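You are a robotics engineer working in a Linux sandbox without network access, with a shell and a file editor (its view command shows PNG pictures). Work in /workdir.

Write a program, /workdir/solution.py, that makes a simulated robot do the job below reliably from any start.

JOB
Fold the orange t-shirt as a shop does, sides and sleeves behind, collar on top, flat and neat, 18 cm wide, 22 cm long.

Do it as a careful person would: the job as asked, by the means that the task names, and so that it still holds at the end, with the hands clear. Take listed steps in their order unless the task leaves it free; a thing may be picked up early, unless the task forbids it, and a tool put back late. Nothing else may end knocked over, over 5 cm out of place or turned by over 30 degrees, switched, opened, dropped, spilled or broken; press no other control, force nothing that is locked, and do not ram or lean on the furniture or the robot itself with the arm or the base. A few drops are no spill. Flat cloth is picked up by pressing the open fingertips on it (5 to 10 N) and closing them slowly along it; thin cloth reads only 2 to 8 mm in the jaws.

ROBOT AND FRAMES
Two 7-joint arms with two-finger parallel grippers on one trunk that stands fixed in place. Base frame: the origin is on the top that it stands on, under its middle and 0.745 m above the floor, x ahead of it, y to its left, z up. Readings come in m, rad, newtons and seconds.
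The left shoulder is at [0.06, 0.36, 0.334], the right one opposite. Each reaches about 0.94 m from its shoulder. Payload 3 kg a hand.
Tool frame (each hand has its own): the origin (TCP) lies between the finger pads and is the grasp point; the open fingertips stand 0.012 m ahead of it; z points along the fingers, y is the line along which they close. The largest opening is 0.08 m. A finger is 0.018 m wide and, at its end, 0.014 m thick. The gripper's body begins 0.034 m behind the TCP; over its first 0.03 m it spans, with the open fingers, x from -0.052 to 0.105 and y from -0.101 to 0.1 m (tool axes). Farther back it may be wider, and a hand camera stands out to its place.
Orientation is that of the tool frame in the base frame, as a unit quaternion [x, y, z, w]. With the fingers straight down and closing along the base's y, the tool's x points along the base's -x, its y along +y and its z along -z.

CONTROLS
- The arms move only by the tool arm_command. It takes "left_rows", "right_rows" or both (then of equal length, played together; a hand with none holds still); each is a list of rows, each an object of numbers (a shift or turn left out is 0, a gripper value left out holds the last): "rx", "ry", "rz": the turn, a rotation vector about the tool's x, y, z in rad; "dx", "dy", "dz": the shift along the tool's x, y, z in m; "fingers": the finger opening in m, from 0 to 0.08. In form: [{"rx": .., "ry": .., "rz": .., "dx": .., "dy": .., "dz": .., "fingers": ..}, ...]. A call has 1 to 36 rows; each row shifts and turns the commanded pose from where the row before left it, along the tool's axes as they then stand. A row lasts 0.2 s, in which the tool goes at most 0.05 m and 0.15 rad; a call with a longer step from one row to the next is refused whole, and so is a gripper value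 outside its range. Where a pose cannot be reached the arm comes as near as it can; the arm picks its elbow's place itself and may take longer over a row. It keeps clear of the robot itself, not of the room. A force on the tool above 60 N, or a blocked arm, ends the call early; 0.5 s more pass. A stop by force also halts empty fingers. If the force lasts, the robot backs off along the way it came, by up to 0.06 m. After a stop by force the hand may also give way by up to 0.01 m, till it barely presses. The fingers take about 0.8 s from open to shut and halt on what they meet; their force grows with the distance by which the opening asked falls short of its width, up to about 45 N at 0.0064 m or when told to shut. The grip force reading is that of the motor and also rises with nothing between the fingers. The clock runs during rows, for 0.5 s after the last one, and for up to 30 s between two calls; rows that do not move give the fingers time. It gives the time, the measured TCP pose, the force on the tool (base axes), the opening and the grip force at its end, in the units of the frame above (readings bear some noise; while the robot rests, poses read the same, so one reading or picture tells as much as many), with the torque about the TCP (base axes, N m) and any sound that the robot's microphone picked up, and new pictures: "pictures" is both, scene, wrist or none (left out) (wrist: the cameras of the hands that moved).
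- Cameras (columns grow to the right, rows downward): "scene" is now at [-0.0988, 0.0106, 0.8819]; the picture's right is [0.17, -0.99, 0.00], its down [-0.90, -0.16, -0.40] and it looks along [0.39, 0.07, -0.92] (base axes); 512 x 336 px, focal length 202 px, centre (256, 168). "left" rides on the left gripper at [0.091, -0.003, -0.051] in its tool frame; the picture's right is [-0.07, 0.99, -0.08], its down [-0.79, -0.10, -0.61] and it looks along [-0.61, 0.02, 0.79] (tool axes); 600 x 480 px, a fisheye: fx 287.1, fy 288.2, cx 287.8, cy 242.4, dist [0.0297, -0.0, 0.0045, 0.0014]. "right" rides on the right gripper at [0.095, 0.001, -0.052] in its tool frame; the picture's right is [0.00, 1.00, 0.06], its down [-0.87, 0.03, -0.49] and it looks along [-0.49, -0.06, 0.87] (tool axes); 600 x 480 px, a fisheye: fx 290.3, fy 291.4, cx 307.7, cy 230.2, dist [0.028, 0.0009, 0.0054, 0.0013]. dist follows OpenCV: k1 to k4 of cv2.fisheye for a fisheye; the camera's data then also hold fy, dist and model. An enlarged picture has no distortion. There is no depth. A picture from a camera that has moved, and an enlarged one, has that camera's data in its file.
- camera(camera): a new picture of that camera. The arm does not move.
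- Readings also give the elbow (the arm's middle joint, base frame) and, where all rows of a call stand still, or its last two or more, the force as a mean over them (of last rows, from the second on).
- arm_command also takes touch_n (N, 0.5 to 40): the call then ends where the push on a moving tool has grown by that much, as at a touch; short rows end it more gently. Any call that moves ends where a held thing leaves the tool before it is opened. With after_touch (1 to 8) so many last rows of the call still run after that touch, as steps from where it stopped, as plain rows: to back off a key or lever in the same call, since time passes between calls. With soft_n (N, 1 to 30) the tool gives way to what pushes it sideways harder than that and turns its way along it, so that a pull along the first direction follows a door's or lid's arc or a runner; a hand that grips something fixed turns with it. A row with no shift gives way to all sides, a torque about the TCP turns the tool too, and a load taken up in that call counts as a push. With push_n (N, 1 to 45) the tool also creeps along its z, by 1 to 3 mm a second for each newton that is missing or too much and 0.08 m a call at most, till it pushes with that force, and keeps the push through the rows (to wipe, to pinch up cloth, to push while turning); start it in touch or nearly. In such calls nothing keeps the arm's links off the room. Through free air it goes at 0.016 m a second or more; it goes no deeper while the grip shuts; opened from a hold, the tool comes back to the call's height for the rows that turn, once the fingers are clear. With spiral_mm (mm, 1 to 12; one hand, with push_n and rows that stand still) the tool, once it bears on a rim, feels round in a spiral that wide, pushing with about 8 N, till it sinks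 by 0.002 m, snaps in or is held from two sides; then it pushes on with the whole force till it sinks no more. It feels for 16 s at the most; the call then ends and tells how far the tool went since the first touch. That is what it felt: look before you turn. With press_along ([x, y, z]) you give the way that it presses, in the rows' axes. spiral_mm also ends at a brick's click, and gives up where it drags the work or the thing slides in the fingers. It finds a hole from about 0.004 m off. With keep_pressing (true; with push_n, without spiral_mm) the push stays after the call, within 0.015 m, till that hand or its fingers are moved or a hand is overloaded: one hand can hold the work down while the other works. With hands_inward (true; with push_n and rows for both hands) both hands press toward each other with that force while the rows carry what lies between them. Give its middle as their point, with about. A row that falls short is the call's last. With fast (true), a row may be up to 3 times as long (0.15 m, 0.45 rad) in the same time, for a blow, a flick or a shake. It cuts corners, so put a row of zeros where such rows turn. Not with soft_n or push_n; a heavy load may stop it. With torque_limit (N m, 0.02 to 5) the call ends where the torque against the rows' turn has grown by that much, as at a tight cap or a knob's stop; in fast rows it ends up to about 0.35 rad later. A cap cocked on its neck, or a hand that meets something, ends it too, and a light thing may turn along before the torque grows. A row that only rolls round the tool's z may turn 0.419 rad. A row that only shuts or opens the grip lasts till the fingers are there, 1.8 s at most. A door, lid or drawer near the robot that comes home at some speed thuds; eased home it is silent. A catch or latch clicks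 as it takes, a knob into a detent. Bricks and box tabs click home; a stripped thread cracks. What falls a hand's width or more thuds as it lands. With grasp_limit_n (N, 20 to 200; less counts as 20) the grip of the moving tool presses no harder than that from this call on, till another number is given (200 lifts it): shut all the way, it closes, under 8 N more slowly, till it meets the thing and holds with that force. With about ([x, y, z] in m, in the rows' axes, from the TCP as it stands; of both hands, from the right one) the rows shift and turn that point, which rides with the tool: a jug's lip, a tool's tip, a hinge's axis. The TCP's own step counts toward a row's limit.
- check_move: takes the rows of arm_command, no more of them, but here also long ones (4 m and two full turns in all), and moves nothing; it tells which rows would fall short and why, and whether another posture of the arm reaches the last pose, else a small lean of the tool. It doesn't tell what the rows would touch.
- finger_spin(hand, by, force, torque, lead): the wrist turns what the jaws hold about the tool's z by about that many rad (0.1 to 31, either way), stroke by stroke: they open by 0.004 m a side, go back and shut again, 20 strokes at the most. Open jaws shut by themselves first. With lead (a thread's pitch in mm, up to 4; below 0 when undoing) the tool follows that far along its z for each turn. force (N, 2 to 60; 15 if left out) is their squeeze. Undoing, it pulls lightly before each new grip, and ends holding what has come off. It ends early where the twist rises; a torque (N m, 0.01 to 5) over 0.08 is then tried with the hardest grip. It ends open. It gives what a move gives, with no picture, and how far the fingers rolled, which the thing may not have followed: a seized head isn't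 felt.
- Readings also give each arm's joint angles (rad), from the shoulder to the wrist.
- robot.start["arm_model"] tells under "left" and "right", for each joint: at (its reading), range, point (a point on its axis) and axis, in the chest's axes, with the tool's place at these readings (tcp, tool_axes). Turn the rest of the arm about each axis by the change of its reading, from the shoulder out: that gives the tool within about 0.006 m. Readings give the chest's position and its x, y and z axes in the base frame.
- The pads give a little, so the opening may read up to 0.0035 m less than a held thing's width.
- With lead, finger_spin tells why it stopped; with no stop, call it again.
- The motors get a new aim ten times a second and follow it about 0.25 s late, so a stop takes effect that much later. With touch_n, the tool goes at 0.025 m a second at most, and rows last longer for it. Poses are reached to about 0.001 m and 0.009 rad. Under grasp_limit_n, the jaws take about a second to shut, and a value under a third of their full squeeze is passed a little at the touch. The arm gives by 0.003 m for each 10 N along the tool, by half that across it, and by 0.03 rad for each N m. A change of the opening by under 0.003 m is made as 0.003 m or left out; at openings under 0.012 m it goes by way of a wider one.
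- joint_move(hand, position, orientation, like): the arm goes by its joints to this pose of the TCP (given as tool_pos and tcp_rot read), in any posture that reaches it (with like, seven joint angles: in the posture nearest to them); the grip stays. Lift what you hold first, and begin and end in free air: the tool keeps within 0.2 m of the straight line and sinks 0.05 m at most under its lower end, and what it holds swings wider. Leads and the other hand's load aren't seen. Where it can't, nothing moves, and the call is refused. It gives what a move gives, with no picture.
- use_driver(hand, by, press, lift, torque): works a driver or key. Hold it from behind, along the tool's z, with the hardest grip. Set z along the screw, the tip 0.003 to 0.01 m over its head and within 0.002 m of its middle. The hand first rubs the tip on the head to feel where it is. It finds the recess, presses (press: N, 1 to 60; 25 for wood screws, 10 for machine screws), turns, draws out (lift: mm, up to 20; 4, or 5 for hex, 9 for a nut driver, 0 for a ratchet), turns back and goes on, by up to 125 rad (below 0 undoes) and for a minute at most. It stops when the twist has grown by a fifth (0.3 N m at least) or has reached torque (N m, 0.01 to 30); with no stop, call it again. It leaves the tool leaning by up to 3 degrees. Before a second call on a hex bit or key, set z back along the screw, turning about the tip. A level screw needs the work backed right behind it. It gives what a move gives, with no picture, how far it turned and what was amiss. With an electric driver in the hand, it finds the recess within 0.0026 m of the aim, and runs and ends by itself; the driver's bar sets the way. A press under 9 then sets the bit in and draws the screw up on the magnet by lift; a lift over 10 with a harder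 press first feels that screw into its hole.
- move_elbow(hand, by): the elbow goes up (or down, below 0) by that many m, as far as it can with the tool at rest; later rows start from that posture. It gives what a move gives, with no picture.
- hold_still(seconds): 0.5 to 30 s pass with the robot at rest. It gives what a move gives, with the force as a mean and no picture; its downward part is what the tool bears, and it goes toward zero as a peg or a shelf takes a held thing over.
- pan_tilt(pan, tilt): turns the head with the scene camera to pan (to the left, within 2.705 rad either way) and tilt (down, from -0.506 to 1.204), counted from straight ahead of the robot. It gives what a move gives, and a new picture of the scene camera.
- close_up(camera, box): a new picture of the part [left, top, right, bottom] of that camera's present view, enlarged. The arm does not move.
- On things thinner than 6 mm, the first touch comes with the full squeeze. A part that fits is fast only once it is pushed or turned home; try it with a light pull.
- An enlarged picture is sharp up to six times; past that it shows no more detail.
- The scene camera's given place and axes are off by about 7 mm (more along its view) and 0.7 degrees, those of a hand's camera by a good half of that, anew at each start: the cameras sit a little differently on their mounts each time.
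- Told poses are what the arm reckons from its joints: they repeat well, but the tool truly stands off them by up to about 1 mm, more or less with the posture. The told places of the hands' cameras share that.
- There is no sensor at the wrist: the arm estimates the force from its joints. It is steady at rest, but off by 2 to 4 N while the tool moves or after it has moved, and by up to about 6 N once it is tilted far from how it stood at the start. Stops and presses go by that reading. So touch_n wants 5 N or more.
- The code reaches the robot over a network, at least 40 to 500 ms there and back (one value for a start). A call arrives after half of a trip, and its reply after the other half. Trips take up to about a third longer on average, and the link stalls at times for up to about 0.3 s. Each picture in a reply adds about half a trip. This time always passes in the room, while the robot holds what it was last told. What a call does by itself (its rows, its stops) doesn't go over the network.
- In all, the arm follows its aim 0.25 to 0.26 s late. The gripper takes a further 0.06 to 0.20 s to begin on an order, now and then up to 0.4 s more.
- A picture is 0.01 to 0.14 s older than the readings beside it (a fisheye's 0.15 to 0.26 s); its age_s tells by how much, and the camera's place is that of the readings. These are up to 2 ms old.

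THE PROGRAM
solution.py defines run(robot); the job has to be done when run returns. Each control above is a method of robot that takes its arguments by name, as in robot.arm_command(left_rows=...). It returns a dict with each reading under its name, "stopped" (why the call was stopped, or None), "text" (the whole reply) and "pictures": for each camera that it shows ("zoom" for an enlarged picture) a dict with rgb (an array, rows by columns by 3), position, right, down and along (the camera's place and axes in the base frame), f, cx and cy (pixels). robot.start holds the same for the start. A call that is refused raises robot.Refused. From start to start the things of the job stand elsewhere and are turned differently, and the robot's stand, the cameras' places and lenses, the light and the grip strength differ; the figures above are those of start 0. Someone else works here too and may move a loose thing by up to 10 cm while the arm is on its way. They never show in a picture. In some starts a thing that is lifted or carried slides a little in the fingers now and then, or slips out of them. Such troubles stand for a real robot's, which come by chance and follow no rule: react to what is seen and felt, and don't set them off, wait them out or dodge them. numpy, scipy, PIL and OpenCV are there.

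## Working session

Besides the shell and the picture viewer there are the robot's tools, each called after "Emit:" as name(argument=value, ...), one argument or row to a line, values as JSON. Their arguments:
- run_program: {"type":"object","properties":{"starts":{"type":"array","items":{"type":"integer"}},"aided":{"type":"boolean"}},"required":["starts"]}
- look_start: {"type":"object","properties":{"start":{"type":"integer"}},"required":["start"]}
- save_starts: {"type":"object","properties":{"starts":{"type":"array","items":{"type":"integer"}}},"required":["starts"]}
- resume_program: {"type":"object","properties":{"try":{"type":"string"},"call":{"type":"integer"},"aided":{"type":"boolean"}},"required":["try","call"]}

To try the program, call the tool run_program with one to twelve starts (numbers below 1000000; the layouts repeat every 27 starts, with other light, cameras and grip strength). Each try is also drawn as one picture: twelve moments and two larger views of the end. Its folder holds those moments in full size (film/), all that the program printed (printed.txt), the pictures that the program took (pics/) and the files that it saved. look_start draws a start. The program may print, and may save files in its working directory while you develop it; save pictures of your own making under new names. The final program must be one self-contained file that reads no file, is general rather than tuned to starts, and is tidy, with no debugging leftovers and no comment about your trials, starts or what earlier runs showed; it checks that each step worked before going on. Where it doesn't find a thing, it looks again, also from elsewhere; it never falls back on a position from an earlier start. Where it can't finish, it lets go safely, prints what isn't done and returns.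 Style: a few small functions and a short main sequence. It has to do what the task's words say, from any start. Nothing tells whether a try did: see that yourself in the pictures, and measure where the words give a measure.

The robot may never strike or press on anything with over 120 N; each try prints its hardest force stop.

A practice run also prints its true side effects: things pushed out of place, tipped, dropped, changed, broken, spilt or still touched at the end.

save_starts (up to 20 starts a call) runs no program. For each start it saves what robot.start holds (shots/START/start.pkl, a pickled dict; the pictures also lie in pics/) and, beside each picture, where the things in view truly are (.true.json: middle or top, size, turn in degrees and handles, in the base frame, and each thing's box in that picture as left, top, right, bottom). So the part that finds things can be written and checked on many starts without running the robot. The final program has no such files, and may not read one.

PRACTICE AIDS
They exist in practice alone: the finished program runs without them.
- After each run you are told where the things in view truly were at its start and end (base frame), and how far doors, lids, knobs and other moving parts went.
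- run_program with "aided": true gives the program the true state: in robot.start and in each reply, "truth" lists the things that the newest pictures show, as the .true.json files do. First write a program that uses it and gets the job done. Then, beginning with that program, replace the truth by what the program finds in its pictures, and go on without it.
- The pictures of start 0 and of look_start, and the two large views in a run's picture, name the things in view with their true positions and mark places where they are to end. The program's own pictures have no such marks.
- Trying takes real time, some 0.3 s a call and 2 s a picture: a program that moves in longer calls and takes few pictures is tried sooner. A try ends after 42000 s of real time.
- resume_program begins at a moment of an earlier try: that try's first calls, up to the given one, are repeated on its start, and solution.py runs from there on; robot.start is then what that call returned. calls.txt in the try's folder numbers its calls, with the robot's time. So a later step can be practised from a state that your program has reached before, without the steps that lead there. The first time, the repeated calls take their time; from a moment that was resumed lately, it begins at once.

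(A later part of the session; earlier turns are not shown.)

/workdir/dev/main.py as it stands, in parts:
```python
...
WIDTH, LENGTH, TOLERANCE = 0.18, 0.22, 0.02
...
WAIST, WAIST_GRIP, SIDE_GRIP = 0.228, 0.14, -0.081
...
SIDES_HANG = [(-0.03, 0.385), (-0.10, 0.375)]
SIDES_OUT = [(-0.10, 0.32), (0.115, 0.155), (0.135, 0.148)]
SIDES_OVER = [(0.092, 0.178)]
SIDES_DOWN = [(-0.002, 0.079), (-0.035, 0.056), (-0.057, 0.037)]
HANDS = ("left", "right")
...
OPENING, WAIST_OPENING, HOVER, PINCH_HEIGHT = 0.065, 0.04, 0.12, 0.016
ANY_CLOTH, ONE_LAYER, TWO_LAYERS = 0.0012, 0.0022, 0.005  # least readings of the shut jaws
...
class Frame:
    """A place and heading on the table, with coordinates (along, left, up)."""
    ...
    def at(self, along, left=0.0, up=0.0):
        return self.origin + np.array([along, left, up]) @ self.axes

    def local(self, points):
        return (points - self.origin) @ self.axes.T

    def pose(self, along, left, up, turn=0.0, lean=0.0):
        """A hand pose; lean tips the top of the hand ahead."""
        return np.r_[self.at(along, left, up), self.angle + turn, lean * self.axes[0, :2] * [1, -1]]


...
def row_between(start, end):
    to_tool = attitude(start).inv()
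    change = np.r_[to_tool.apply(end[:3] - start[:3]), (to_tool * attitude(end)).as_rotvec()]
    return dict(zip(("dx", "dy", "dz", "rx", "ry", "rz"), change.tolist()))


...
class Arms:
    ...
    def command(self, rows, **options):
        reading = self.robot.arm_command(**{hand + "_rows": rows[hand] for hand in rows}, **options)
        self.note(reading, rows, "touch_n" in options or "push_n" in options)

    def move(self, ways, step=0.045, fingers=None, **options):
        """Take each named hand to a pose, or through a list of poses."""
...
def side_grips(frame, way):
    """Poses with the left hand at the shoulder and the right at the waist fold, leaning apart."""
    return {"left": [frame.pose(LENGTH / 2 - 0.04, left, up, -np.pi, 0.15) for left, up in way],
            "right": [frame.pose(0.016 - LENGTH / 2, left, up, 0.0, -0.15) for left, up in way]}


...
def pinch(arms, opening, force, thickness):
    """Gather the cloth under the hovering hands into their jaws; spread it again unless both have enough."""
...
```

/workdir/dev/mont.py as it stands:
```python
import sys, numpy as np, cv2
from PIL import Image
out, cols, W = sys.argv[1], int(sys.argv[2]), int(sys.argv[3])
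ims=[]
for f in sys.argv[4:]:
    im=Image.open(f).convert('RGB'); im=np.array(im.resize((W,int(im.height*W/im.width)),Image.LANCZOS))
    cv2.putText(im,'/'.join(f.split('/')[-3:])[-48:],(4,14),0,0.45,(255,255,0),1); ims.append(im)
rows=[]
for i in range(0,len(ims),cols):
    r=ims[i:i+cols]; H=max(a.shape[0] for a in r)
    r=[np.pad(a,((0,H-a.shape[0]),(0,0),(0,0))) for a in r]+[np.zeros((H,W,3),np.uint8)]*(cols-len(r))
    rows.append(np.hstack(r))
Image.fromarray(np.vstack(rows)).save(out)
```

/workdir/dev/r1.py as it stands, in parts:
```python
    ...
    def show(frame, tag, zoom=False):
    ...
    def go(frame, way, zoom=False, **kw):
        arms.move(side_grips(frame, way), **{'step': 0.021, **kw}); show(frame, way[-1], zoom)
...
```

Emit:
resume_program(
  try="025_start12045",
  call=49,
  aided=true,
)

```text
start 12045: the program ran to its end; ended at 204 s after 28 calls; force stops 0; side effects: none; picture: runs/034_start12045/film.png
truly, at the start (base frame, m): orange t-shirt middle [0.368, 0.086, -0.004], its own corners (two of the hem, then the upper outer ends) [[0.129, 0.242, -0.005], [0.144, -0.09, -0.004], [0.493, -0.161, -0.004], [0.471, 0.343, -0.004]], the middle of its top edge [0.571, 0.095, -0.005], 100% lying open; waybill printer middle [0.406, -0.273, 0.049], turned -125.0 degrees
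truly, at the end (base frame, m): orange t-shirt middle [0.456, 0.057, 0.009], its own corners (two of the hem, then the upper outer ends) [[0.565, 0.08, -0.005], [0.566, 0.097, 0.007], [0.446, 0.094, 0.007], [0.463, 0.033, -0.006]], the middle of its top edge [0.55, 0.093, 0.015], 24% lying open; waybill printer middle [0.406, -0.273, 0.049], turned -125.0 degrees; desk scanner middle [0.433, -0.433, 0.076], turned -95.0 degrees; orange plug middle [0.244, -0.242, -0.001], turned 3.0 degrees; white plug middle [0.136, -0.271, -0.001], turned -53.0 degrees; black plug middle [0.225, -0.482, 0.0], turned -5.0 degrees
1 (-0.02, 0.3) [[89, -50, 56], [106, -29, 229], [-8, -52, 144], [-8, 41, 10], [92, -13, 238]] 0.303 0.0059 0.007
2 (-0.1, 0.375) [[91, -131, 135], [107, -109, 308], [-7, -130, 222], [-8, -41, 87], [92, -92, 317]] 0.384 0.0059 0.007
3 (0.135, 0.148) [[95, -3, 14], [106, 119, 82], [-8, 63, 21], [-16, -20, -1], [91, 137, 89]] 0.157 0.0059 0.007
4 (0.092, 0.178) [[94, -7, 8], [105, 79, 111], [-9, 57, 30], [-16, -19, -1], [90, 100, 120]] 0.187 0.0059 0.007
5 (-0.057, 0.037) [[98, -36, -1], [105, -21, 11], [-3, 24, 16], [-14, -35, -1], [91, -20, 19]] 0.047 0.0059 0.007
end [[97, -34, 0], [106, -16, 11], [-3, 28, 15], [-13, -35, -1], [91, -15, 20]] top 50 corners [[103, 61], [-110, 46], [-112, -82], [109, -84]]
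touch 0.0191
end [[98, -35, 0], [106, -16, 11], [-2, 28, 14], [-13, -35, -1], [91, -15, 21]] top 44 corners [[105, 61], [-108, 49], [-112, -80], [109, -84]]
touch 0.0213
end [[99, -34, 0], [107, -18, 12], [0, 27, 14], [-13, -35, -1], [90, -16, 21]] top 44 corners [[105, 61], [-106, 49], [-111, -79], [110, -86]]
touch 0.0251
end [[100, -33, 0], [108, -18, 12], [-3, 28, 12], [-12, -35, -1], [92, -15, 20]] top 40 corners [[106, 62], [-105, 50], [-111, -78], [112, -86]]
```

```bash
cd /workdir && python dev/mont.py dev/m1.png 4 400 runs/033_*/e*.png runs/034_*/e*.png
```

```text
(no output)
```

View /workdir/dev/m1.png

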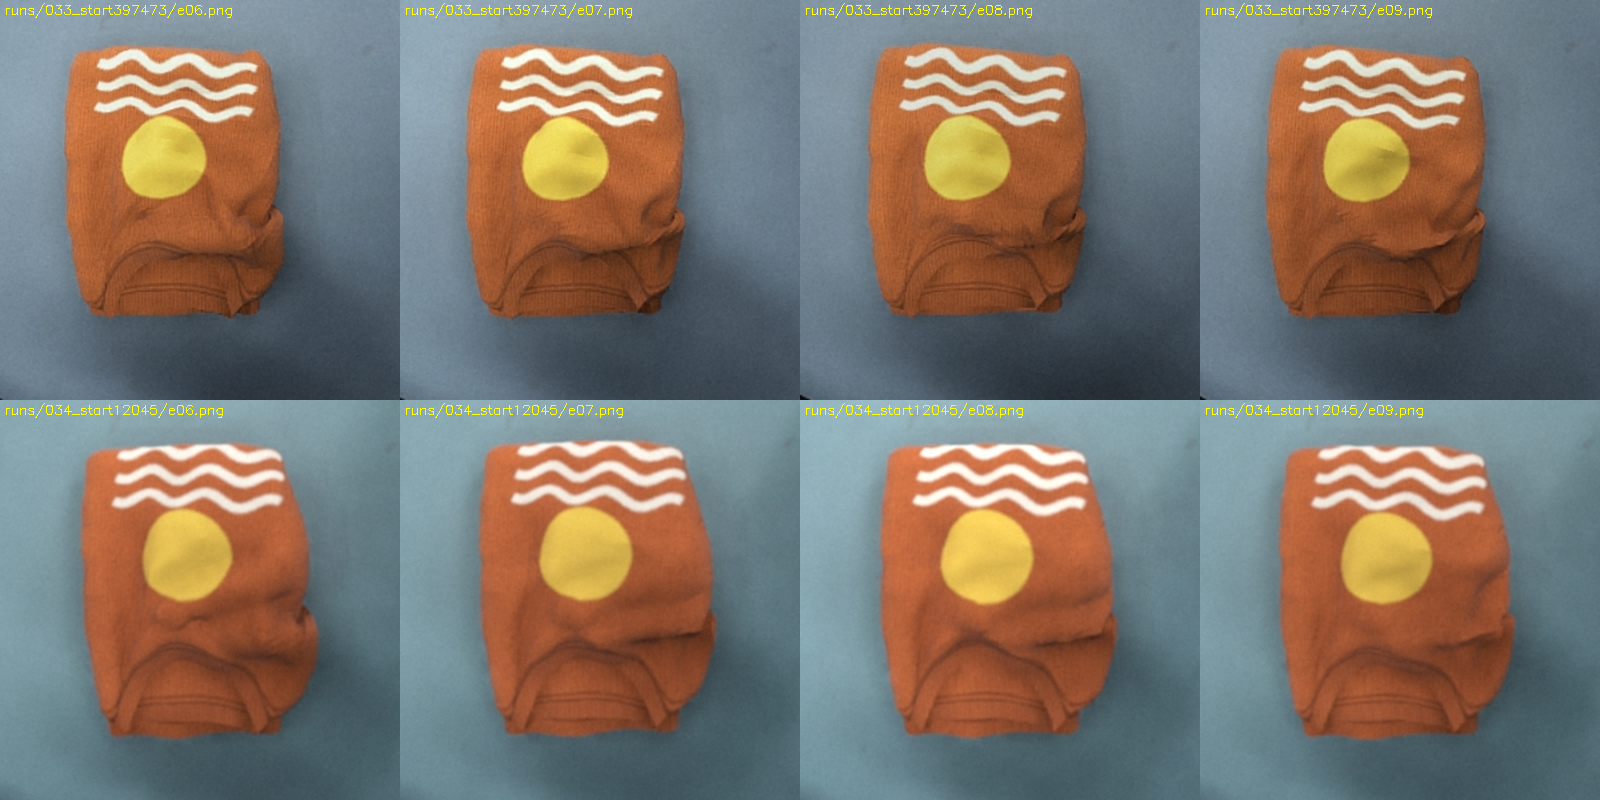

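```bash
cd /workdir && cat > dev/r2.py <<'EOF'
def grips3(frame, way):
    parts = [side_grips(Frame(frame.at(a), frame.angle), [(l, u)]) for a, l, u in way]
    return {h: [p[h][0] for p in parts] for h in HANDS}
def steps(arms, go, show, place, spot):
    def go3(way): arms.move(grips3(spot, way), step=0.021); show(spot, way[-1])
    go(place, [(SIDE_GRIP, 0.08), (-0.02, 0.3)]); go3([(0.0, -0.03, 0.385), (0.03, -0.10, 0.375)])
    go3([(0.03, -0.10, 0.31), (-0.03, -0.04, 0.245)])
    spot.origin = spot.at(-0.03)
    go(spot, SIDES_OUT[1:]); go(spot, SIDES_OVER)
    go(spot, SIDES_DOWN)
EOF
cat dev/main.py dev/r1.py dev/r2.py > solution.py; grep -h "SURVEY\|SPOT" runs/025_start{397473,12045}/log.txt | cut -c1-220
```

```text
SURVEY [0.4578 0.179  0.0038] ang 8.4 scale 0.997 mount [-0.0015, -0.0016, -0.0019, -0.0007, -0.0042, 0.0022] corner [ 0.743 -0.011] 6.3 shift [0.   0.07]
SURVEY [0.4594 0.2464 0.0046] ang 9.0 scale 0.983 mount [-0.0003, -0.0014, -0.0014, -0.0005, -0.0027, -0.0062] corner [ 0.746 -0.004] 7.1 shift [0. 0.]
SPOT [ 0.5763  0.262  -0.0059] ang 7.1
SPOT [ 0.4439  0.2003 -0.0028] ang 35.7
SURVEY [0.3628 0.0865 0.0028] ang 2.6 scale 0.997 mount [0.0028, -0.001, -0.0014, -0.0036, 0.0017, 0.0049] corner [ 0.711 -0.217] -5.3 shift [0.    0.018]
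SURVEY [0.3638 0.1035 0.0032] ang 3.0 scale 0.990 mount [0.0031, -0.0008, -0.0006, -0.0029, 0.0034, -0.001] corner [ 0.712 -0.218] -4.8 shift [0. 0.]
SPOT [ 0.6006  0.0775 -0.0078] ang -4.8
SPOT [ 0.46    0.07   -0.0046] ang 23.8
```

Emit:
resume_program(
  try="025_start397473",
  call=49,
  aided=true,
)

```text
start 397473: the program ran to its end; ended at 166 s after 18 calls; force stops 0; side effects: none; picture: runs/035_start397473/film.png
truly, at the start (base frame, m): orange t-shirt middle [0.463, 0.179, -0.002], its own corners (two of the hem, then the upper outer ends) [[0.21, 0.311, -0.003], [0.258, -0.019, -0.002], [0.613, -0.054, -0.002], [0.54, 0.446, -0.002]], the middle of its top edge [0.664, 0.209, -0.003], 100% lying open; waybill printer middle [0.462, -0.135, 0.051], turned -52.0 degrees
truly, at the end (base frame, m): orange t-shirt middle [0.414, 0.163, 0.012], its own corners (two of the hem, then the upper outer ends) [[0.504, 0.212, -0.003], [0.504, 0.226, 0.004], [0.404, 0.206, 0.013], [0.449, 0.173, -0.004]], the middle of its top edge [0.496, 0.224, 0.011], 23% lying open; desk scanner middle [0.497, -0.283, 0.079], turned -63.0 degrees; waybill printer middle [0.462, -0.135, 0.051], turned -52.0 degrees; orange plug middle [0.348, -0.169, 0.001], turned 35.0 degrees; black plug middle [0.317, -0.392, 0.002], turned 6.0 degrees; white plug middle [0.256, -0.128, 0.001], turned -40.0 degrees; booking computer middle [0.51, -0.492, 0.028], turned -84.0 degrees
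1 (-0.02, 0.3) [[84, -29, 61], [96, -32, 228], [-1, -46, 147], [-13, 32, 14], [91, -9, 238]] 0.307 0.0068 0.0075
2 (0.03, -0.1, 0.375) [[111, -104, 134], [126, -112, 302], [28, -124, 220], [9, -51, 88], [120, -90, 312]] 0.384 0.0068 0.0071
3 (-0.03, -0.04, 0.245) [[54, -44, 8], [66, -49, 176], [-29, -65, 92], [-20, -39, -1], [59, -27, 186]] 0.256 0.0068 0.0071
4 (0.135, 0.148) [[83, -2, 0], [95, 120, 80], [3, 69, 20], [17, -1, 0], [88, 139, 88]] 0.16 0.0068 0.0071
5 (0.092, 0.178) [[84, -1, 0], [95, 81, 109], [2, 62, 28], [17, -1, -1], [88, 105, 118]] 0.189 0.0068 0.0071
6 (-0.057, 0.037) [[86, -26, 0], [94, -14, 7], [1, 27, 16], [18, -25, -1], [86, -13, 14]] 0.049 0.0068 0.0071
end [[86, -26, 0], [94, -14, 7], [1, 28, 16], [18, -25, -1], [86, -11, 14]] top 51 corners [[89, 58], [-113, 51], [-117, -86], [95, -85]]
```

Emit:
resume_program(
  try="025_start12045",
  call=49,
  aided=true,
)

```text
start 12045: the program ran to its end; ended at 176 s after 18 calls; force stops 0; side effects: none; picture: runs/036_start12045/film.png
truly, at the start (base frame, m): orange t-shirt middle [0.368, 0.086, -0.004], its own corners (two of the hem, then the upper outer ends) [[0.129, 0.242, -0.005], [0.144, -0.09, -0.004], [0.493, -0.161, -0.004], [0.471, 0.343, -0.004]], the middle of its top edge [0.571, 0.095, -0.005], 100% lying open; waybill printer middle [0.406, -0.273, 0.049], turned -125.0 degrees
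truly, at the end (base frame, m): orange t-shirt middle [0.427, 0.04, 0.01], its own corners (two of the hem, then the upper outer ends) [[0.533, 0.047, -0.005], [0.538, 0.085, -0.001], [0.422, 0.074, 0.015], [0.459, 0.065, -0.006]], the middle of its top edge [0.523, 0.08, 0.008], 23% lying open; waybill printer middle [0.406, -0.273, 0.049], turned -125.0 degrees; desk scanner middle [0.433, -0.433, 0.076], turned -95.0 degrees; orange plug middle [0.244, -0.242, -0.001], turned 3.0 degrees; white plug middle [0.136, -0.271, -0.001], turned -53.0 degrees; black plug middle [0.225, -0.482, 0.0], turned -5.0 degrees
1 (-0.02, 0.3) [[89, -50, 56], [106, -29, 229], [-8, -52, 144], [-8, 41, 10], [92, -13, 238]] 0.303 0.0059 0.007
2 (0.03, -0.1, 0.375) [[121, -132, 135], [136, -109, 307], [23, -131, 221], [23, -42, 86], [122, -92, 316]] 0.383 0.0059 0.007
3 (-0.03, -0.04, 0.245) [[60, -77, 6], [76, -50, 178], [-38, -71, 92], [-4, -26, 0], [62, -32, 187]] 0.254 0.0059 0.007
4 (0.135, 0.148) [[90, -12, 13], [106, 115, 83], [-10, 54, 30], [25, 18, 0], [91, 133, 89]] 0.157 0.0059 0.007
5 (0.092, 0.178) [[90, -19, 8], [106, 77, 111], [-9, 46, 34], [25, 19, -1], [91, 98, 119]] 0.187 0.0059 0.007
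6 (-0.057, 0.037) [[87, -54, 0], [107, -21, 3], [-4, 16, 19], [27, -5, -1], [91, -19, 12]] 0.045 0.0059 0.007
end [[88, -51, 0], [107, -18, 4], [-3, 19, 20], [27, -4, -1], [92, -16, 13]] top 44 corners [[107, 45], [-112, 48], [-111, -84], [109, -87]]
```

```bash
cd /workdir && python dev/mont.py dev/m1.png 5 380 runs/035_*/s[3-6].png runs/035_*/e*.png runs/036_*/s[3-6].png runs/036_*/e*.png
```

```text
(no output)
```

View /workdir/dev/m1.png

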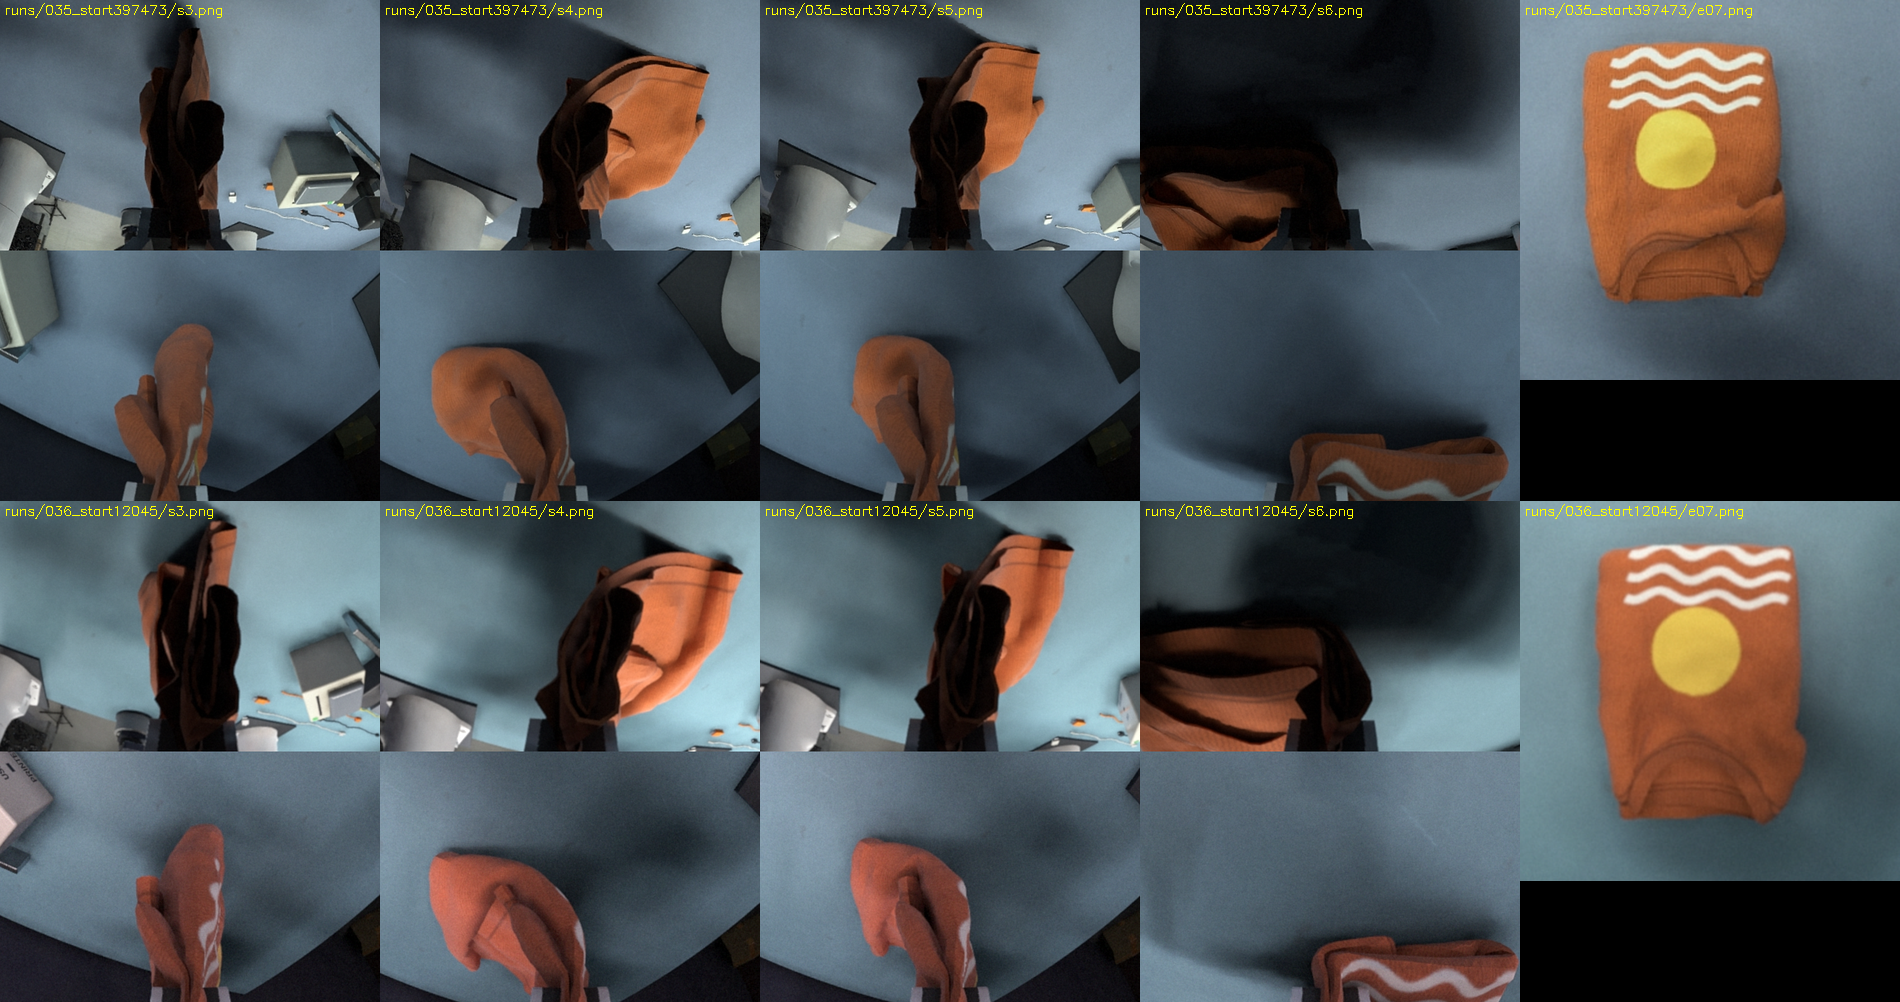

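```bash
cd /workdir && cat > dev/r2.py <<'EOF'
def tilted(frame, way, t):
    g = side_grips(frame, way)
    for h, s in zip(HANDS, (1, -1)):
        for p in g[h]:
            p[:3] += s * 0.082 * ((np.cos(t) - 1) * frame.axes[0] - np.sin(t) * frame.axes[2])
            p[4:] += t * frame.axes[0, :2] * [1, -1]
    return g
def steps(arms, go, show, place, spot):
    go(place, [(SIDE_GRIP, 0.08), (-0.02, 0.3)]); go(spot, [(0.0, 0.385)])
    for t in (0.3, 0.0):
        arms.move(tilted(spot, [(0.0, 0.385)], t), step=0.021); show(spot, ('tilt', t))
    base = {h: arms.pose[h].copy() for h in HANDS}
    for d in (np.array([0, 0, 0.1]), 0.09 * spot.axes[1]):
        rows = {}
        for h in HANDS:
            path = [base[h] + np.r_[s * d, 0, 0, 0] for s in (0, 0.5, -0.5, 0.5, -0.5, 0, 0, 0, 0, 0, 0, 0, 0, 0, 0)]
            rows[h] = [row_between(*p) for p in zip(path, path[1:])]
        arms.command(rows, fast=True); show(spot, 'shake')
    go(spot, SIDES_HANG)
    go(spot, SIDES_OUT); go(spot, SIDES_OVER)
    go(spot, SIDES_DOWN)
EOF
cat dev/main.py dev/r1.py dev/r2.py > solution.py
```

```text
(no output)
```

Emit:
resume_program(
  try="025_start397473",
  call=49,
  aided=true,
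)

```text
start 397473: the program ran to its end; ended at 183 s after 26 calls; force stops 0; side effects: none; picture: runs/037_start397473/film.png
truly, at the start (base frame, m): orange t-shirt middle [0.463, 0.179, -0.002], its own corners (two of the hem, then the upper outer ends) [[0.21, 0.311, -0.003], [0.258, -0.019, -0.002], [0.613, -0.054, -0.002], [0.54, 0.446, -0.002]], the middle of its top edge [0.664, 0.209, -0.003], 100% lying open; waybill printer middle [0.462, -0.135, 0.051], turned -52.0 degrees
truly, at the end (base frame, m): orange t-shirt middle [0.438, 0.179, 0.011], its own corners (two of the hem, then the upper outer ends) [[0.524, 0.242, -0.003], [0.529, 0.243, 0.004], [0.425, 0.23, 0.007], [0.45, 0.144, -0.003]], the middle of its top edge [0.522, 0.239, 0.01], 23% lying open; desk scanner middle [0.497, -0.283, 0.079], turned -63.0 degrees; waybill printer middle [0.462, -0.135, 0.051], turned -52.0 degrees; orange plug middle [0.348, -0.169, 0.001], turned 35.0 degrees; black plug middle [0.317, -0.392, 0.002], turned 6.0 degrees; white plug middle [0.256, -0.128, 0.001], turned -40.0 degrees; booking computer middle [0.51, -0.492, 0.028], turned -84.0 degrees
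1 (-0.02, 0.3) [[84, -29, 61], [96, -32, 228], [-1, -46, 147], [-13, 32, 14], [91, -9, 238]] 0.307 0.0068 0.0075
2 (0.0, 0.385) [[83, -5, 145], [96, -11, 312], [-1, -24, 231], [-20, 50, 98], [90, 11, 323]] 0.394 0.0068 0.0071
3 ('tilt', 0.3) [[12, -9, 129], [70, -10, 284], [-46, -24, 235], [-79, 47, 102], [69, 13, 297]] 0.419 0.0068 0.0071
4 ('tilt', 0.0) [[86, -3, 148], [96, -10, 316], [1, -23, 232], [-13, 51, 99], [90, 14, 326]] 0.396 0.0068 0.0071
5 shake [[86, -3, 147], [96, -11, 315], [1, -22, 232], [-19, 47, 98], [89, 14, 325]] 0.396 0.0068 0.0071
6 shake [[86, -6, 147], [96, -11, 315], [4, -24, 230], [-16, 47, 97], [89, 12, 324]] 0.396 0.0068 0.0071
7 (-0.1, 0.375) [[85, -105, 137], [95, -111, 305], [4, -124, 220], [-17, -52, 88], [89, -88, 314]] 0.386 0.0068 0.0071
8 (0.135, 0.148) [[88, 0, 1], [95, 121, 80], [6, 70, 15], [-32, -22, 0], [89, 140, 88]] 0.16 0.0068 0.0071
9 (0.092, 0.178) [[88, 2, 0], [95, 81, 109], [4, 64, 24], [-32, -22, 0], [88, 107, 118]] 0.19 0.0068 0.0071
10 (-0.057, 0.037) [[90, -12, 0], [95, -15, 6], [2, 34, 10], [-28, -49, 0], [87, -13, 13]] 0.048 0.0068 0.0071
end [[89, -13, 0], [94, -15, 7], [2, 35, 10], [-28, -49, 0], [86, -14, 13]] top 47 corners [[89, 66], [-107, 48], [-120, -84], [95, -87]]
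```

```bash
cd /workdir && for r in 397473 12045; do sed -n 38,52p runs/025_start$r/calls.txt | cut -c1-150; grep -A14 -m1 MEASURE runs/025_start$r/log.txt | cut -c1-230; done; python - <<'EOF'
import sys,glob,re,json; sys.path.insert(0,'/workdir/dev')
from main import *
rows=[]
for R in [R for a in ('022','023','025') for R in sorted(glob.glob(f'runs/{a}_start*'))]:
    T=[json.loads(l) for l in open(R+'/truth.jsonl')]; log=open(R+'/log.txt').read(); z0=T[0]['neck'][2]-0.001
    sp=re.findall(r'SPOT \[(.*?)\] ang (\S+)',log); S0,S=[Frame(np.array(s[0].split(),float),np.radians(float(s[1]))) for s in (sp[0],sp[-1])]
    C=[t for t in T if t['tag'].startswith('carry/fold_sides')]; H=[t for t in T if t['n']<C[0]['n'] and 'lies_still' in t['tag']][-1]
    l=[l for l in log.split('\n') if l.startswith('#') and 'pinch' in l and 'take_side' in l][-1]
    P=[np.array(eval(x)) for x in re.findall(r'[lr] (\[.*?\])',l)]; W=re.findall(r'w(0\.\d+)',l)
    l=[l for l in log.split('\n') if l.startswith('#') and 'pinch' in l and 'take_waist' in l][-1]; W0=re.findall(r'w(0\.\d+)',l); P0=[np.array(eval(x)) for x in re.findall(r'[lr] (\[.*?\])',l)]
    H0=[t for t in T if 'lies_still' in t['tag'] and 'take_waist' in t['tag']][-1]; c=np.array(H0['own_corners']); d=c[3]-c[2]+c[0]-c[1]; F0=Frame((c[0]+c[1])/2,np.arctan2(d[1],d[0])-np.pi/2)
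    N=Frame(H['neck'],S0.angle); tip=np.round(1000*S.local(np.array(C[-4]['own_corners'][3]))).astype(int)+[0,100,0]; hem=np.round(1000*S.local(np.array(C[-4]['own_corners'][0]))).astype(int)+[0,100,0]
    rows.append((int(tip[2]),int(tip[1]),hem.tolist(),R[5:],round(1000*(T[-1]['top_z']-z0)),np.round(1000*N.local(P[0]))[:2].tolist(),W,'waist',np.round(1000*F0.local(P0[0]))[:2].tolist(),W0[0],'slid' if 'slide' in log else ''))
for r in sorted(rows): print(*r)
EOF
```

```text
38 96.0 s camera
39 96.2 s close_up
40 100.2 s arm_command
41 100.9 s arm_command
42 104.3 s joint_move
43 107.9 s arm_command
44 109.6 s arm_command
45 110.4 s arm_command
46 112.0 s arm_command
47 114.6 s arm_command
48 117.5 s arm_command
49 126.4 s arm_command
50 130.4 s arm_command
51 133.6 s arm_command
52 138.1 s arm_command
MEASURE [ 0.323  0.232 -0.006] ang 7.1 lo [  -7. -212.] hi [219. 223.] rel [-125.    1.] 0.1
   LOCAL own [[198, 165, 3], [209, -157, 3], [78, -190, 3], [95, 181, 3]] neck [202, -8, 9] corners [[198, 165, 3], [34, 203, 8], [24, -201, 3], [209, -157, 3]] top 34
#42 swing/take_side/_run_code t=104.3 real=612  l [0.5123, 0.1737, 0.2339] F[-2.7, -1.6, 0.8] w0.0649 | r [0.3328, -0.2703, 0.3604] F[-1.2, 0.2, 1.5] w0.0649
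#43 take_side t=107.9 real=615  l [0.5123, 0.1736, 0.234] F[-2.4, -2.0, 0.5] w0.0649 | r [0.35, 0.153, 0.2352] F[-0.8, -0.7, -0.3] w0.0649
#44 take_side t=109.6 real=616  l [0.5118, 0.1735, 0.1142] F[-1.0, -0.5, 2.5] w0.0649 | r [0.3493, 0.1539, 0.1154] F[-1.1, 0.1, -0.6] w0.0649
#45 picture/rim/lies_still t=110.4 real=617  l [0.5117, 0.1737, 0.1143] F[-1.1, -0.6, 2.5] w0.0649 | r [0.3492, 0.1539, 0.1155] F[-1.1, 0.1, -0.6] w0.0649
STILL True 641 [ 3.4 11.1 21.6 27.8]
#46 to_height/pinch/take_side t=112.0 real=619  l [0.5123, 0.1736, 0.0389] F[-0.3, -1.9, 0.3] w0.0649 | r [0.3489, 0.1534, 0.0401] F[-0.4, -0.7, 2.0] w0.0649
#47 to_height/touch/pinch/take_side t=114.6 real=631 touch l [0.5125, 0.173, 0.0131] F[-0.1, -0.3, 3.8] w0.0649 | r [0.3488, 0.1535, 0.0404] F[-0.3, -0.7, 2.0] w0.0649
#48 to_height/touch/pinch/take_side t=117.5 real=667 touch l [0.5124, 0.174, 0.0136] F[0.0, -0.9, 2.0] w0.0649 | r [0.349, 0.1534, 0.0132] F[-2.0, 1.6, 3.4] w0.0649
#49 pinch/take_side t=126.4 real=849  l [0.5126, 0.1739, 0.0132] F[-2.5, -1.4, 6.9] w0.0071 | r [0.3494, 0.1544, 0.0131] F[-1.0, 0.0, 7.3] w0.0075
     own [[0.504, 0.391, -0.003], [0.545, 0.127, -0.003], [0.429, 0.056, -0.003], [0.396, 0.412, -0.003]] neck [0.529, 0.219, 0.003] top 0.029 corners [[0.334, 0.407, 0.004], [0.371, 0.059, 0.004], [0.545, 0.127, -0.003], [0.504, 
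SPOT [ 0.4439  0.2003 -0.0028] ang 35.7
#50 carry/fold_sides t=130.4 real=918  l [0.5035, 0.2345, 0.2913] F[-0.4, -2.0, 1.2] w0.0068 | r [0.3426, 0.2127, 0.2926] F[-1.1, 0.1, -1.7] w0.0075
     own [[0.519, 0.226, 0.055], [0.531, 0.225, 0.223], [0.437, 0.199, 0.14], [0.415, 0.278, 0.007]] neck [0.523, 0.247, 0.232] top 0.306 corners [[0.524, 0.255, 0.184], [0.339, 0.259, 0.083], [0.34, 0.178, 0.232], [0.532, 0.217, 
38 100.7 s camera
39 101.0 s close_up
40 105.0 s arm_command
41 105.8 s arm_command
42 110.0 s joint_move
43 113.9 s arm_command
44 115.8 s arm_command
45 116.7 s arm_command
46 118.5 s arm_command
47 121.3 s arm_command
48 124.1 s arm_command
49 133.2 s arm_command
50 137.3 s arm_command
51 140.8 s arm_command
52 145.4 s arm_command
MEASURE [ 0.351  0.099 -0.008] ang -4.3 lo [  -7. -234.] hi [227. 234.] rel [-120.    1.] 0.5
   LOCAL own [[210, 168, 3], [220, -157, 3], [76, -193, 2], [99, 194, 2]] neck [203, -7, 8] corners [[210, 168, 3], [31, 203, 11], [25, -204, 5], [220, -157, 3]] top 28
#42 swing/take_side/_run_code t=110.0 real=621  l [0.525, 0.005, 0.2324] F[0.9, 1.4, -0.4] w0.0651 | r [0.3297, -0.2686, 0.3604] F[-2.0, -1.6, 0.9] w0.0648
#43 take_side t=113.9 real=624  l [0.525, 0.0052, 0.2324] F[1.6, 0.2, -0.7] w0.0651 | r [0.3616, 0.018, 0.2323] F[-0.6, -1.8, -0.1] w0.0648
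#44 take_side t=115.8 real=625  l [0.5241, 0.0048, 0.1117] F[0.9, 0.8, 2.3] w0.0651 | r [0.361, 0.0176, 0.1119] F[-1.8, -1.2, 1.0] w0.0648
#45 picture/rim/lies_still t=116.7 real=627  l [0.5243, 0.005, 0.1121] F[1.1, 0.7, 2.6] w0.0651 | r [0.3611, 0.0176, 0.1122] F[-1.8, -1.3, 0.9] w0.0648
STILL True 697 [ 3.4 16.  20.4 32.3]
#46 to_height/pinch/take_side t=118.5 real=628  l [0.5252, 0.0051, 0.0374] F[1.5, 0.1, 0.6] w0.0651 | r [0.3612, 0.0181, 0.0372] F[-1.4, 0.0, 3.1] w0.0648
#47 to_height/touch/pinch/take_side t=121.3 real=638 touch l [0.5256, 0.0052, 0.011] F[2.3, 2.2, 1.6] w0.0651 | r [0.3613, 0.0179, 0.0374] F[-1.3, 0.0, 3.0] w0.0648
#48 to_height/touch/pinch/take_side t=124.1 real=662 touch l [0.5256, 0.0053, 0.0113] F[1.6, 1.0, 0.8] w0.0651 | r [0.3615, 0.0189, 0.0117] F[-1.9, 0.8, 4.0] w0.0648
#49 pinch/take_side t=133.2 real=840  l [0.5257, 0.0047, 0.0108] F[-0.1, 1.9, 6.1] w0.0063 | r [0.362, 0.0188, 0.0121] F[1.6, -2.1, 7.0] w0.0074
     own [[0.572, 0.22, -0.005], [0.558, -0.054, -0.005], [0.413, -0.1, -0.006], [0.467, 0.282, -0.006]] neck [0.55, 0.046, 0.0] top 0.025 corners [[0.572, 0.22, -0.005], [0.393, 0.267, -0.003], [0.354, -0.078, 0.007], [0.558, -0.
SPOT [ 0.46    0.07   -0.0046] ang 23.8
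#50 carry/fold_sides t=137.3 real=925  l [0.5274, 0.0665, 0.2893] F[1.2, 0.4, 0.0] w0.0059 | r [0.3665, 0.0774, 0.2897] F[-0.3, -0.7, 0.4] w0.0070
     own [[0.547, 0.032, 0.049], [0.564, 0.053, 0.222], [0.448, 0.039, 0.136], [0.457, 0.135, 0.002]] neck [0.55, 0.07, 0.23] top 0.303 corners [[0.367, 0.124, 0.077], [0.35, 0.047, 0.228], [0.542, 0.019, 0.065], [0.56, 0.082, 0.1Traceback (most recent call last):
  File "<stdin>", line 11, in <module>
IndexError: list index out of range
```

```bash
cd /workdir && cat > dev/hang2.py <<'EOF'
import sys,glob,re,json; sys.path.insert(0,'/workdir/dev')
from main import *
rows=[]
for R in [R for a in sys.argv[1:] for R in sorted(glob.glob(f'runs/{a}_start*'))]:
    T=[json.loads(l) for l in open(R+'/truth.jsonl')]; log=open(R+'/log.txt').read(); z0=T[0]['neck'][2]-0.001
    sp=re.findall(r'SPOT \[(.*?)\] ang (\S+)',log); S0,S=[Frame(np.array(s[0].split(),float),np.radians(float(s[1]))) for s in (sp[0],sp[-1])]
    C=[t for t in T if t['tag'].startswith('carry/fold_sides')]; H=[t for t in T if t['n']<C[0]['n'] and 'lies_still' in t['tag']][-1]
    parts=log.split('SPOT'); last=lambda s:[l for l in s.split('\n') if l.startswith('#')][-1]
    l=last(parts[1]); P=[np.array(eval(x)) for x in re.findall(r'[lr] (\[.*?\])',l)]; W=re.findall(r'w(0\.\d+)',l)
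    l=last(parts[0]); W0=re.findall(r'w(0\.\d+)',l); P0=[np.array(eval(x)) for x in re.findall(r'[lr] (\[.*?\])',l)]; n0=int(l.split()[0][1:])
    H0=[t for t in T if 'lies_still' in t['tag'] and t['n']<n0][-1]; c=np.array(H0['own_corners']); d=c[3]-c[2]+c[0]-c[1]; F0=Frame((c[0]+c[1])/2,np.arctan2(d[1],d[0])-np.pi/2)
    N=Frame(H['neck'],S0.angle); f=lambda i:np.round(1000*S.local(np.array((C[-4]['own_corners']+[C[-4]['neck']])[i]))).astype(int)+[0,100,0]; tip=f(3); hem=f(0)
    rows.append((int(tip[2]),int(tip[1]),hem.tolist(),'neck',f(4).tolist(),R[5:],round(1000*(T[-1]['top_z']-z0)),np.round(1000*N.local(P[0]))[:2].tolist(),W,'waist',np.round(1000*F0.local(P0[0]))[:2].tolist(),W0[0],'span %.0f'%(500*np.linalg.norm(c[3]-c[2])),'slid' if 'slide' in log else ''))
for r in sorted(rows): print(*r)
EOF
python dev/hang2.py 022 023 025
```

```text
58 25 [87, -25, 128] neck [89, 8, 309] 025_start143482 27 [-21.0, -81.0] ['0.0065', '0.0072'] waist [225.0, 141.0] 0.0038 span 252 slid
60 33 [83, -19, 126] neck [89, 11, 308] 025_start11664 26 [-22.0, -79.0] ['0.0072', '0.0078'] waist [228.0, 138.0] 0.0042 span 251 slid
61 36 [78, -9, 132] neck [93, 7, 301] 025_start12619 31 [-29.0, -83.0] ['0.0083', '0.0076'] waist [224.0, 137.0] 0.0036 span 252 slid
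62 23 [75, -29, 135] neck [91, 9, 311] 023_start12619 26 [-25.0, -77.0] ['0.0076', '0.0083'] waist [224.0, 137.0] 0.0032 span 252 slid
63 34 [90, -25, 140] neck [93, 6, 306] 022_start10195 28 [-24.0, -87.0] ['0.0075', '0.0065'] waist [226.0, 140.0] 0.0053 span 250 slid
63 35 [93, -11, 131] neck [91, 10, 309] 023_start10973 27 [-23.0, -77.0] ['0.0074', '0.0076'] waist [229.0, 139.0] 0.0055 span 252 
64 27 [75, -20, 132] neck [95, 4, 308] 025_start261750 26 [-29.0, -76.0] ['0.0080', '0.0076'] waist [223.0, 138.0] 0.0034 span 251 slid
65 32 [78, -2, 135] neck [88, 9, 313] 022_start8107 30 [-16.0, -77.0] ['0.0069', '0.0076'] waist [210.0, 139.0] 0.0044 span 251 
65 33 [82, -19, 134] neck [91, 9, 311] 025_start386827 30 [-24.0, -78.0] ['0.0078', '0.0069'] waist [227.0, 141.0] 0.0043 span 252 
65 41 [88, -26, 132] neck [89, 9, 312] 022_start9998 33 [-20.0, -79.0] ['0.0072', '0.0072'] waist [229.0, 139.0] 0.0054 span 253 
65 43 [87, -11, 134] neck [94, 11, 304] 025_start9429 31 [-29.0, -81.0] ['0.0076', '0.0076'] waist [222.0, 142.0] 0.0056 span 252 slid
66 26 [70, -7, 136] neck [89, 9, 308] 023_start9429 30 [-24.0, -74.0] ['0.0076', '0.0080'] waist [222.0, 142.0] 0.0032 span 252 slid
66 37 [84, -22, 142] neck [97, 5, 309] 025_start240394 27 [-30.0, -81.0] ['0.0066', '0.0069'] waist [226.0, 140.0] 0.0043 span 252 
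66 44 [84, -18, 134] neck [105, 7, 301] 025_start298603 29 [-37.0, -83.0] ['0.0067', '0.0072'] waist [222.0, 139.0] 0.0034 span 252 slid
67 28 [84, -3, 139] neck [83, 10, 315] 022_start9429 33 [-15.0, -76.0] ['0.0080', '0.0084'] waist [221.0, 142.0] 0.0068 span 251 slid
67 32 [79, -23, 135] neck [89, 9, 313] 023_start12235 33 [-20.0, -76.0] ['0.0067', '0.0070'] waist [225.0, 140.0] 0.0033 span 251 slid
67 37 [80, 3, 125] neck [85, 14, 307] 022_start8869 34 [-23.0, -73.0] ['0.0070', '0.0086'] waist [226.0, 140.0] 0.0062 span 252 
68 34 [82, -15, 134] neck [92, 17, 311] 025_start8107 35 [-24.0, -78.0] ['0.0076', '0.0084'] waist [226.0, 140.0] 0.0040 span 252 
68 39 [83, -8, 135] neck [90, 12, 313] 022_start9050 28 [-20.0, -78.0] ['0.0068', '0.0068'] waist [227.0, 140.0] 0.0057 span 252 
69 28 [85, -5, 135] neck [86, 12, 316] 023_start9630 30 [-19.0, -74.0] ['0.0065', '0.0068'] waist [228.0, 140.0] 0.0043 span 253 
69 30 [74, -17, 135] neck [89, 6, 309] 023_start12429 31 [-21.0, -79.0] ['0.0063', '0.0070'] waist [222.0, 141.0] 0.0032 span 251 slid
69 30 [86, -15, 143] neck [93, 8, 319] 022_start9236 32 [-23.0, -70.0] ['0.0075', '0.0075'] waist [227.0, 140.0] 0.0041 span 252 slid
69 31 [81, -17, 134] neck [92, 10, 319] 022_start8310 31 [-24.0, -70.0] ['0.0081', '0.0081'] waist [223.0, 140.0] 0.0041 span 251 
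69 31 [89, -17, 144] neck [91, 3, 318] 023_start8869 32 [-21.0, -74.0] ['0.0074', '0.0070'] waist [226.0, 139.0] 0.0043 span 252 
70 25 [87, -20, 141] neck [88, 4, 319] 022_start8690 31 [-18.0, -65.0] ['0.0076', '0.0103'] waist [226.0, 142.0] 0.0055 span 252 
70 30 [77, -16, 134] neck [88, 11, 313] 025_start803313 31 [-22.0, -73.0] ['0.0065', '0.0076'] waist [223.0, 142.0] 0.0050 span 252 slid
70 31 [77, -7, 134] neck [87, 9, 319] 023_start10807 29 [-15.0, -73.0] ['0.0066', '0.0077'] waist [219.0, 139.0] 0.0034 span 252 
70 35 [77, -18, 135] neck [99, 7, 309] 023_start11854 30 [-34.0, -76.0] ['0.0061', '0.0061'] waist [225.0, 141.0] 0.0042 span 247 slid
70 45 [72, -17, 129] neck [88, 11, 314] 023_start11664 31 [-22.0, -74.0] ['0.0070', '0.0077'] waist [228.0, 138.0] 0.0042 span 250 slid
71 35 [86, -8, 134] neck [90, 13, 319] 023_start12810 28 [-22.0, -74.0] ['0.0068', '0.0068'] waist [223.0, 140.0] 0.0044 span 252 slid
74 59 [93, -14, 127] neck [82, 14, 307] 022_start9630 42 [-14.0, -84.0] ['0.0066', '0.0077'] waist [227.0, 139.0] 0.0044 span 253 
76 20 [88, -15, 142] neck [91, 9, 329] 022_start9827 30 [-21.0, -67.0] ['0.0066', '0.0070'] waist [227.0, 143.0] 0.0041 span 252 slid
76 34 [89, -17, 138] neck [91, 15, 326] 022_start8489 30 [-20.0, -71.0] ['0.0060', '0.0068'] waist [228.0, 139.0] 0.0044 span 252 
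84 55 [93, -36, 135] neck [93, 6, 316] 025_start12045 52 [-21.0, -74.0] ['0.0063', '0.0074'] waist [224.0, 141.0] 0.0041 span 252 slid
85 54 [85, -24, 140] neck [94, 13, 321] 023_start12045 37 [-25.0, -73.0] ['0.0059', '0.0074'] waist [225.0, 142.0] 0.0041 span 252 slid
88 51 [84, -4, 136] neck [88, 13, 314] 025_start397473 48 [-22.0, -73.0] ['0.0071', '0.0075'] waist [223.0, 142.0] 0.0031 span 252 slid
```

```bash
cd /workdir && cat > dev/r2.py <<'EOF'
def side_grips(frame, way):
    return {"left": [frame.pose(LENGTH / 2 - 0.052, left, up, -np.pi, 0.2) for left, up in way],
            "right": [frame.pose(0.016 - LENGTH / 2, left, up, 0.0, -0.2) for left, up in way]}
def steps(arms, go, show, place, spot):
    arms.move(side_grips(place, [(SIDE_GRIP, HOVER)]))
    print(pinch(arms, OPENING, 7, TWO_LAYERS))
    go(place, [(SIDE_GRIP, 0.08), (-0.02, 0.3)])
    go(spot, SIDES_HANG)
    go(spot, SIDES_OUT); go(spot, SIDES_OVER)
    go(spot, SIDES_DOWN)
EOF
cat dev/main.py dev/r1.py dev/r2.py > solution.py
```

```text
(no output)
```

Emit:
resume_program(
  try="025_start397473",
  call=45,
  aided=true,
)

```text
start 397473: the program ran to its end; ended at 164 s after 21 calls; force stops 0; side effects: none; picture: runs/038_start397473/film.png
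truly, at the start (base frame, m): orange t-shirt middle [0.463, 0.179, -0.002], its own corners (two of the hem, then the upper outer ends) [[0.21, 0.311, -0.003], [0.258, -0.019, -0.002], [0.613, -0.054, -0.002], [0.54, 0.446, -0.002]], the middle of its top edge [0.664, 0.209, -0.003], 100% lying open; waybill printer middle [0.462, -0.135, 0.051], turned -52.0 degrees
truly, at the end (base frame, m): orange t-shirt middle [0.436, 0.185, 0.008], its own corners (two of the hem, then the upper outer ends) [[0.513, 0.234, -0.003], [0.536, 0.241, -0.001], [0.43, 0.23, 0.005], [0.481, 0.146, -0.003]], the middle of its top edge [0.529, 0.24, 0.007], 26% lying open; desk scanner middle [0.497, -0.283, 0.079], turned -63.0 degrees; waybill printer middle [0.462, -0.135, 0.051], turned -52.0 degrees; orange plug middle [0.348, -0.169, 0.001], turned 35.0 degrees; black plug middle [0.317, -0.392, 0.002], turned 6.0 degrees; white plug middle [0.256, -0.128, 0.001], turned -40.0 degrees; booking computer middle [0.51, -0.492, 0.028], turned -84.0 degrees
True
1 (-0.02, 0.3) [[82, -29, 64], [94, -32, 228], [0, -48, 146], [1, 29, 6], [91, -11, 241]] 0.308 0.0071 0.0068
2 (-0.1, 0.375) [[82, -109, 139], [93, -112, 302], [1, -126, 220], [6, -75, 67], [90, -89, 315]] 0.386 0.0071 0.0068
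3 (0.135, 0.148) [[73, 5, 0], [93, 117, 77], [-1, 78, 10], [-4, -49, 1], [89, 143, 87]] 0.16 0.0071 0.0068
4 (0.092, 0.178) [[73, 4, 0], [93, 77, 106], [-2, 66, 25], [-5, -48, 1], [89, 102, 118]] 0.19 0.0071 0.0068
5 (-0.057, 0.037) [[76, -13, 0], [98, -23, 3], [7, 32, 8], [-2, -66, 0], [92, -20, 9]] 0.049 0.0071 0.0068
end [[76, -13, 0], [99, -21, 2], [6, 32, 8], [-2, -66, 0], [92, -17, 10]] top 33 corners [[100, 62], [-115, 81], [-111, -84], [99, -91]]
```

Emit:
resume_program(
  try="025_start12045",
  call=45,
  aided=true,
)

```text
start 12045: the program ran to its end; ended at 175 s after 21 calls; force stops 0; side effects: none; picture: runs/039_start12045/film.png
truly, at the start (base frame, m): orange t-shirt middle [0.368, 0.086, -0.004], its own corners (two of the hem, then the upper outer ends) [[0.129, 0.242, -0.005], [0.144, -0.09, -0.004], [0.493, -0.161, -0.004], [0.471, 0.343, -0.004]], the middle of its top edge [0.571, 0.095, -0.005], 100% lying open; waybill printer middle [0.406, -0.273, 0.049], turned -125.0 degrees
truly, at the end (base frame, m): orange t-shirt middle [0.447, 0.06, 0.005], its own corners (two of the hem, then the upper outer ends) [[0.537, 0.088, -0.005], [0.569, 0.095, -0.005], [0.442, 0.117, 0.003], [0.476, 0.024, -0.005]], the middle of its top edge [0.546, 0.098, 0.008], 28% lying open; waybill printer middle [0.406, -0.273, 0.049], turned -125.0 degrees; desk scanner middle [0.433, -0.433, 0.076], turned -95.0 degrees; orange plug middle [0.244, -0.242, -0.001], turned 3.0 degrees; white plug middle [0.136, -0.271, -0.001], turned -53.0 degrees; black plug middle [0.225, -0.482, 0.0], turned -5.0 degrees
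True
1 (-0.02, 0.3) [[81, -47, 53], [104, -37, 234], [-4, -48, 146], [-9, 48, 6], [88, -11, 233]] 0.303 0.0067 0.007
2 (-0.1, 0.375) [[80, -128, 131], [104, -117, 312], [-4, -127, 224], [-7, -61, 69], [88, -90, 311]] 0.385 0.0067 0.007
3 (0.135, 0.148) [[80, -4, 17], [106, 116, 86], [-2, 73, 11], [-8, -43, 7], [89, 145, 83]] 0.157 0.0067 0.007
4 (0.092, 0.178) [[77, -11, 8], [105, 76, 115], [-1, 65, 27], [-8, -43, 7], [89, 104, 114]] 0.187 0.0067 0.007
5 (-0.057, 0.037) [[78, -15, 0], [110, -23, 0], [2, 50, 8], [-4, -49, -1], [90, -9, 13]] 0.046 0.0067 0.007
end [[78, -15, 0], [110, -21, 0], [2, 50, 8], [-4, -49, 0], [90, -9, 13]] top 37 corners [[101, 73], [-114, 85], [-111, -86], [110, -88]]
```

```bash
cd /workdir && ls runs | tail -4 && cmp dev/main.py dev/main_025.py && cp dev/r2.py dev/r2_052.py && sed -i 's/LENGTH \/ 2 - 0.052/LENGTH \/ 2 - 0.04/; s/-np.pi, 0.2)/-np.pi, 0.15)/; s/0.0, -0.2)/0.0, -0.15)/' dev/r2.py && cat dev/r2.py && cat dev/main.py dev/r1.py dev/r2.py > solution.py
```

```text
036_start12045
037_start397473
038_start397473
039_start12045
def side_grips(frame, way):
    return {"left": [frame.pose(LENGTH / 2 - 0.04, left, up, -np.pi, 0.15) for left, up in way],
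            "right": [frame.pose(0.016 - LENGTH / 2, left, up, 0.0, -0.15) for left, up in way]}
def steps(arms, go, show, place, spot):
    arms.move(side_grips(place, [(SIDE_GRIP, HOVER)]))
    print(pinch(arms, OPENING, 7, TWO_LAYERS))
    go(place, [(SIDE_GRIP, 0.08), (-0.02, 0.3)])
    go(spot, SIDES_HANG)
    go(spot, SIDES_OUT); go(spot, SIDES_OVER)
    go(spot, SIDES_DOWN)
```

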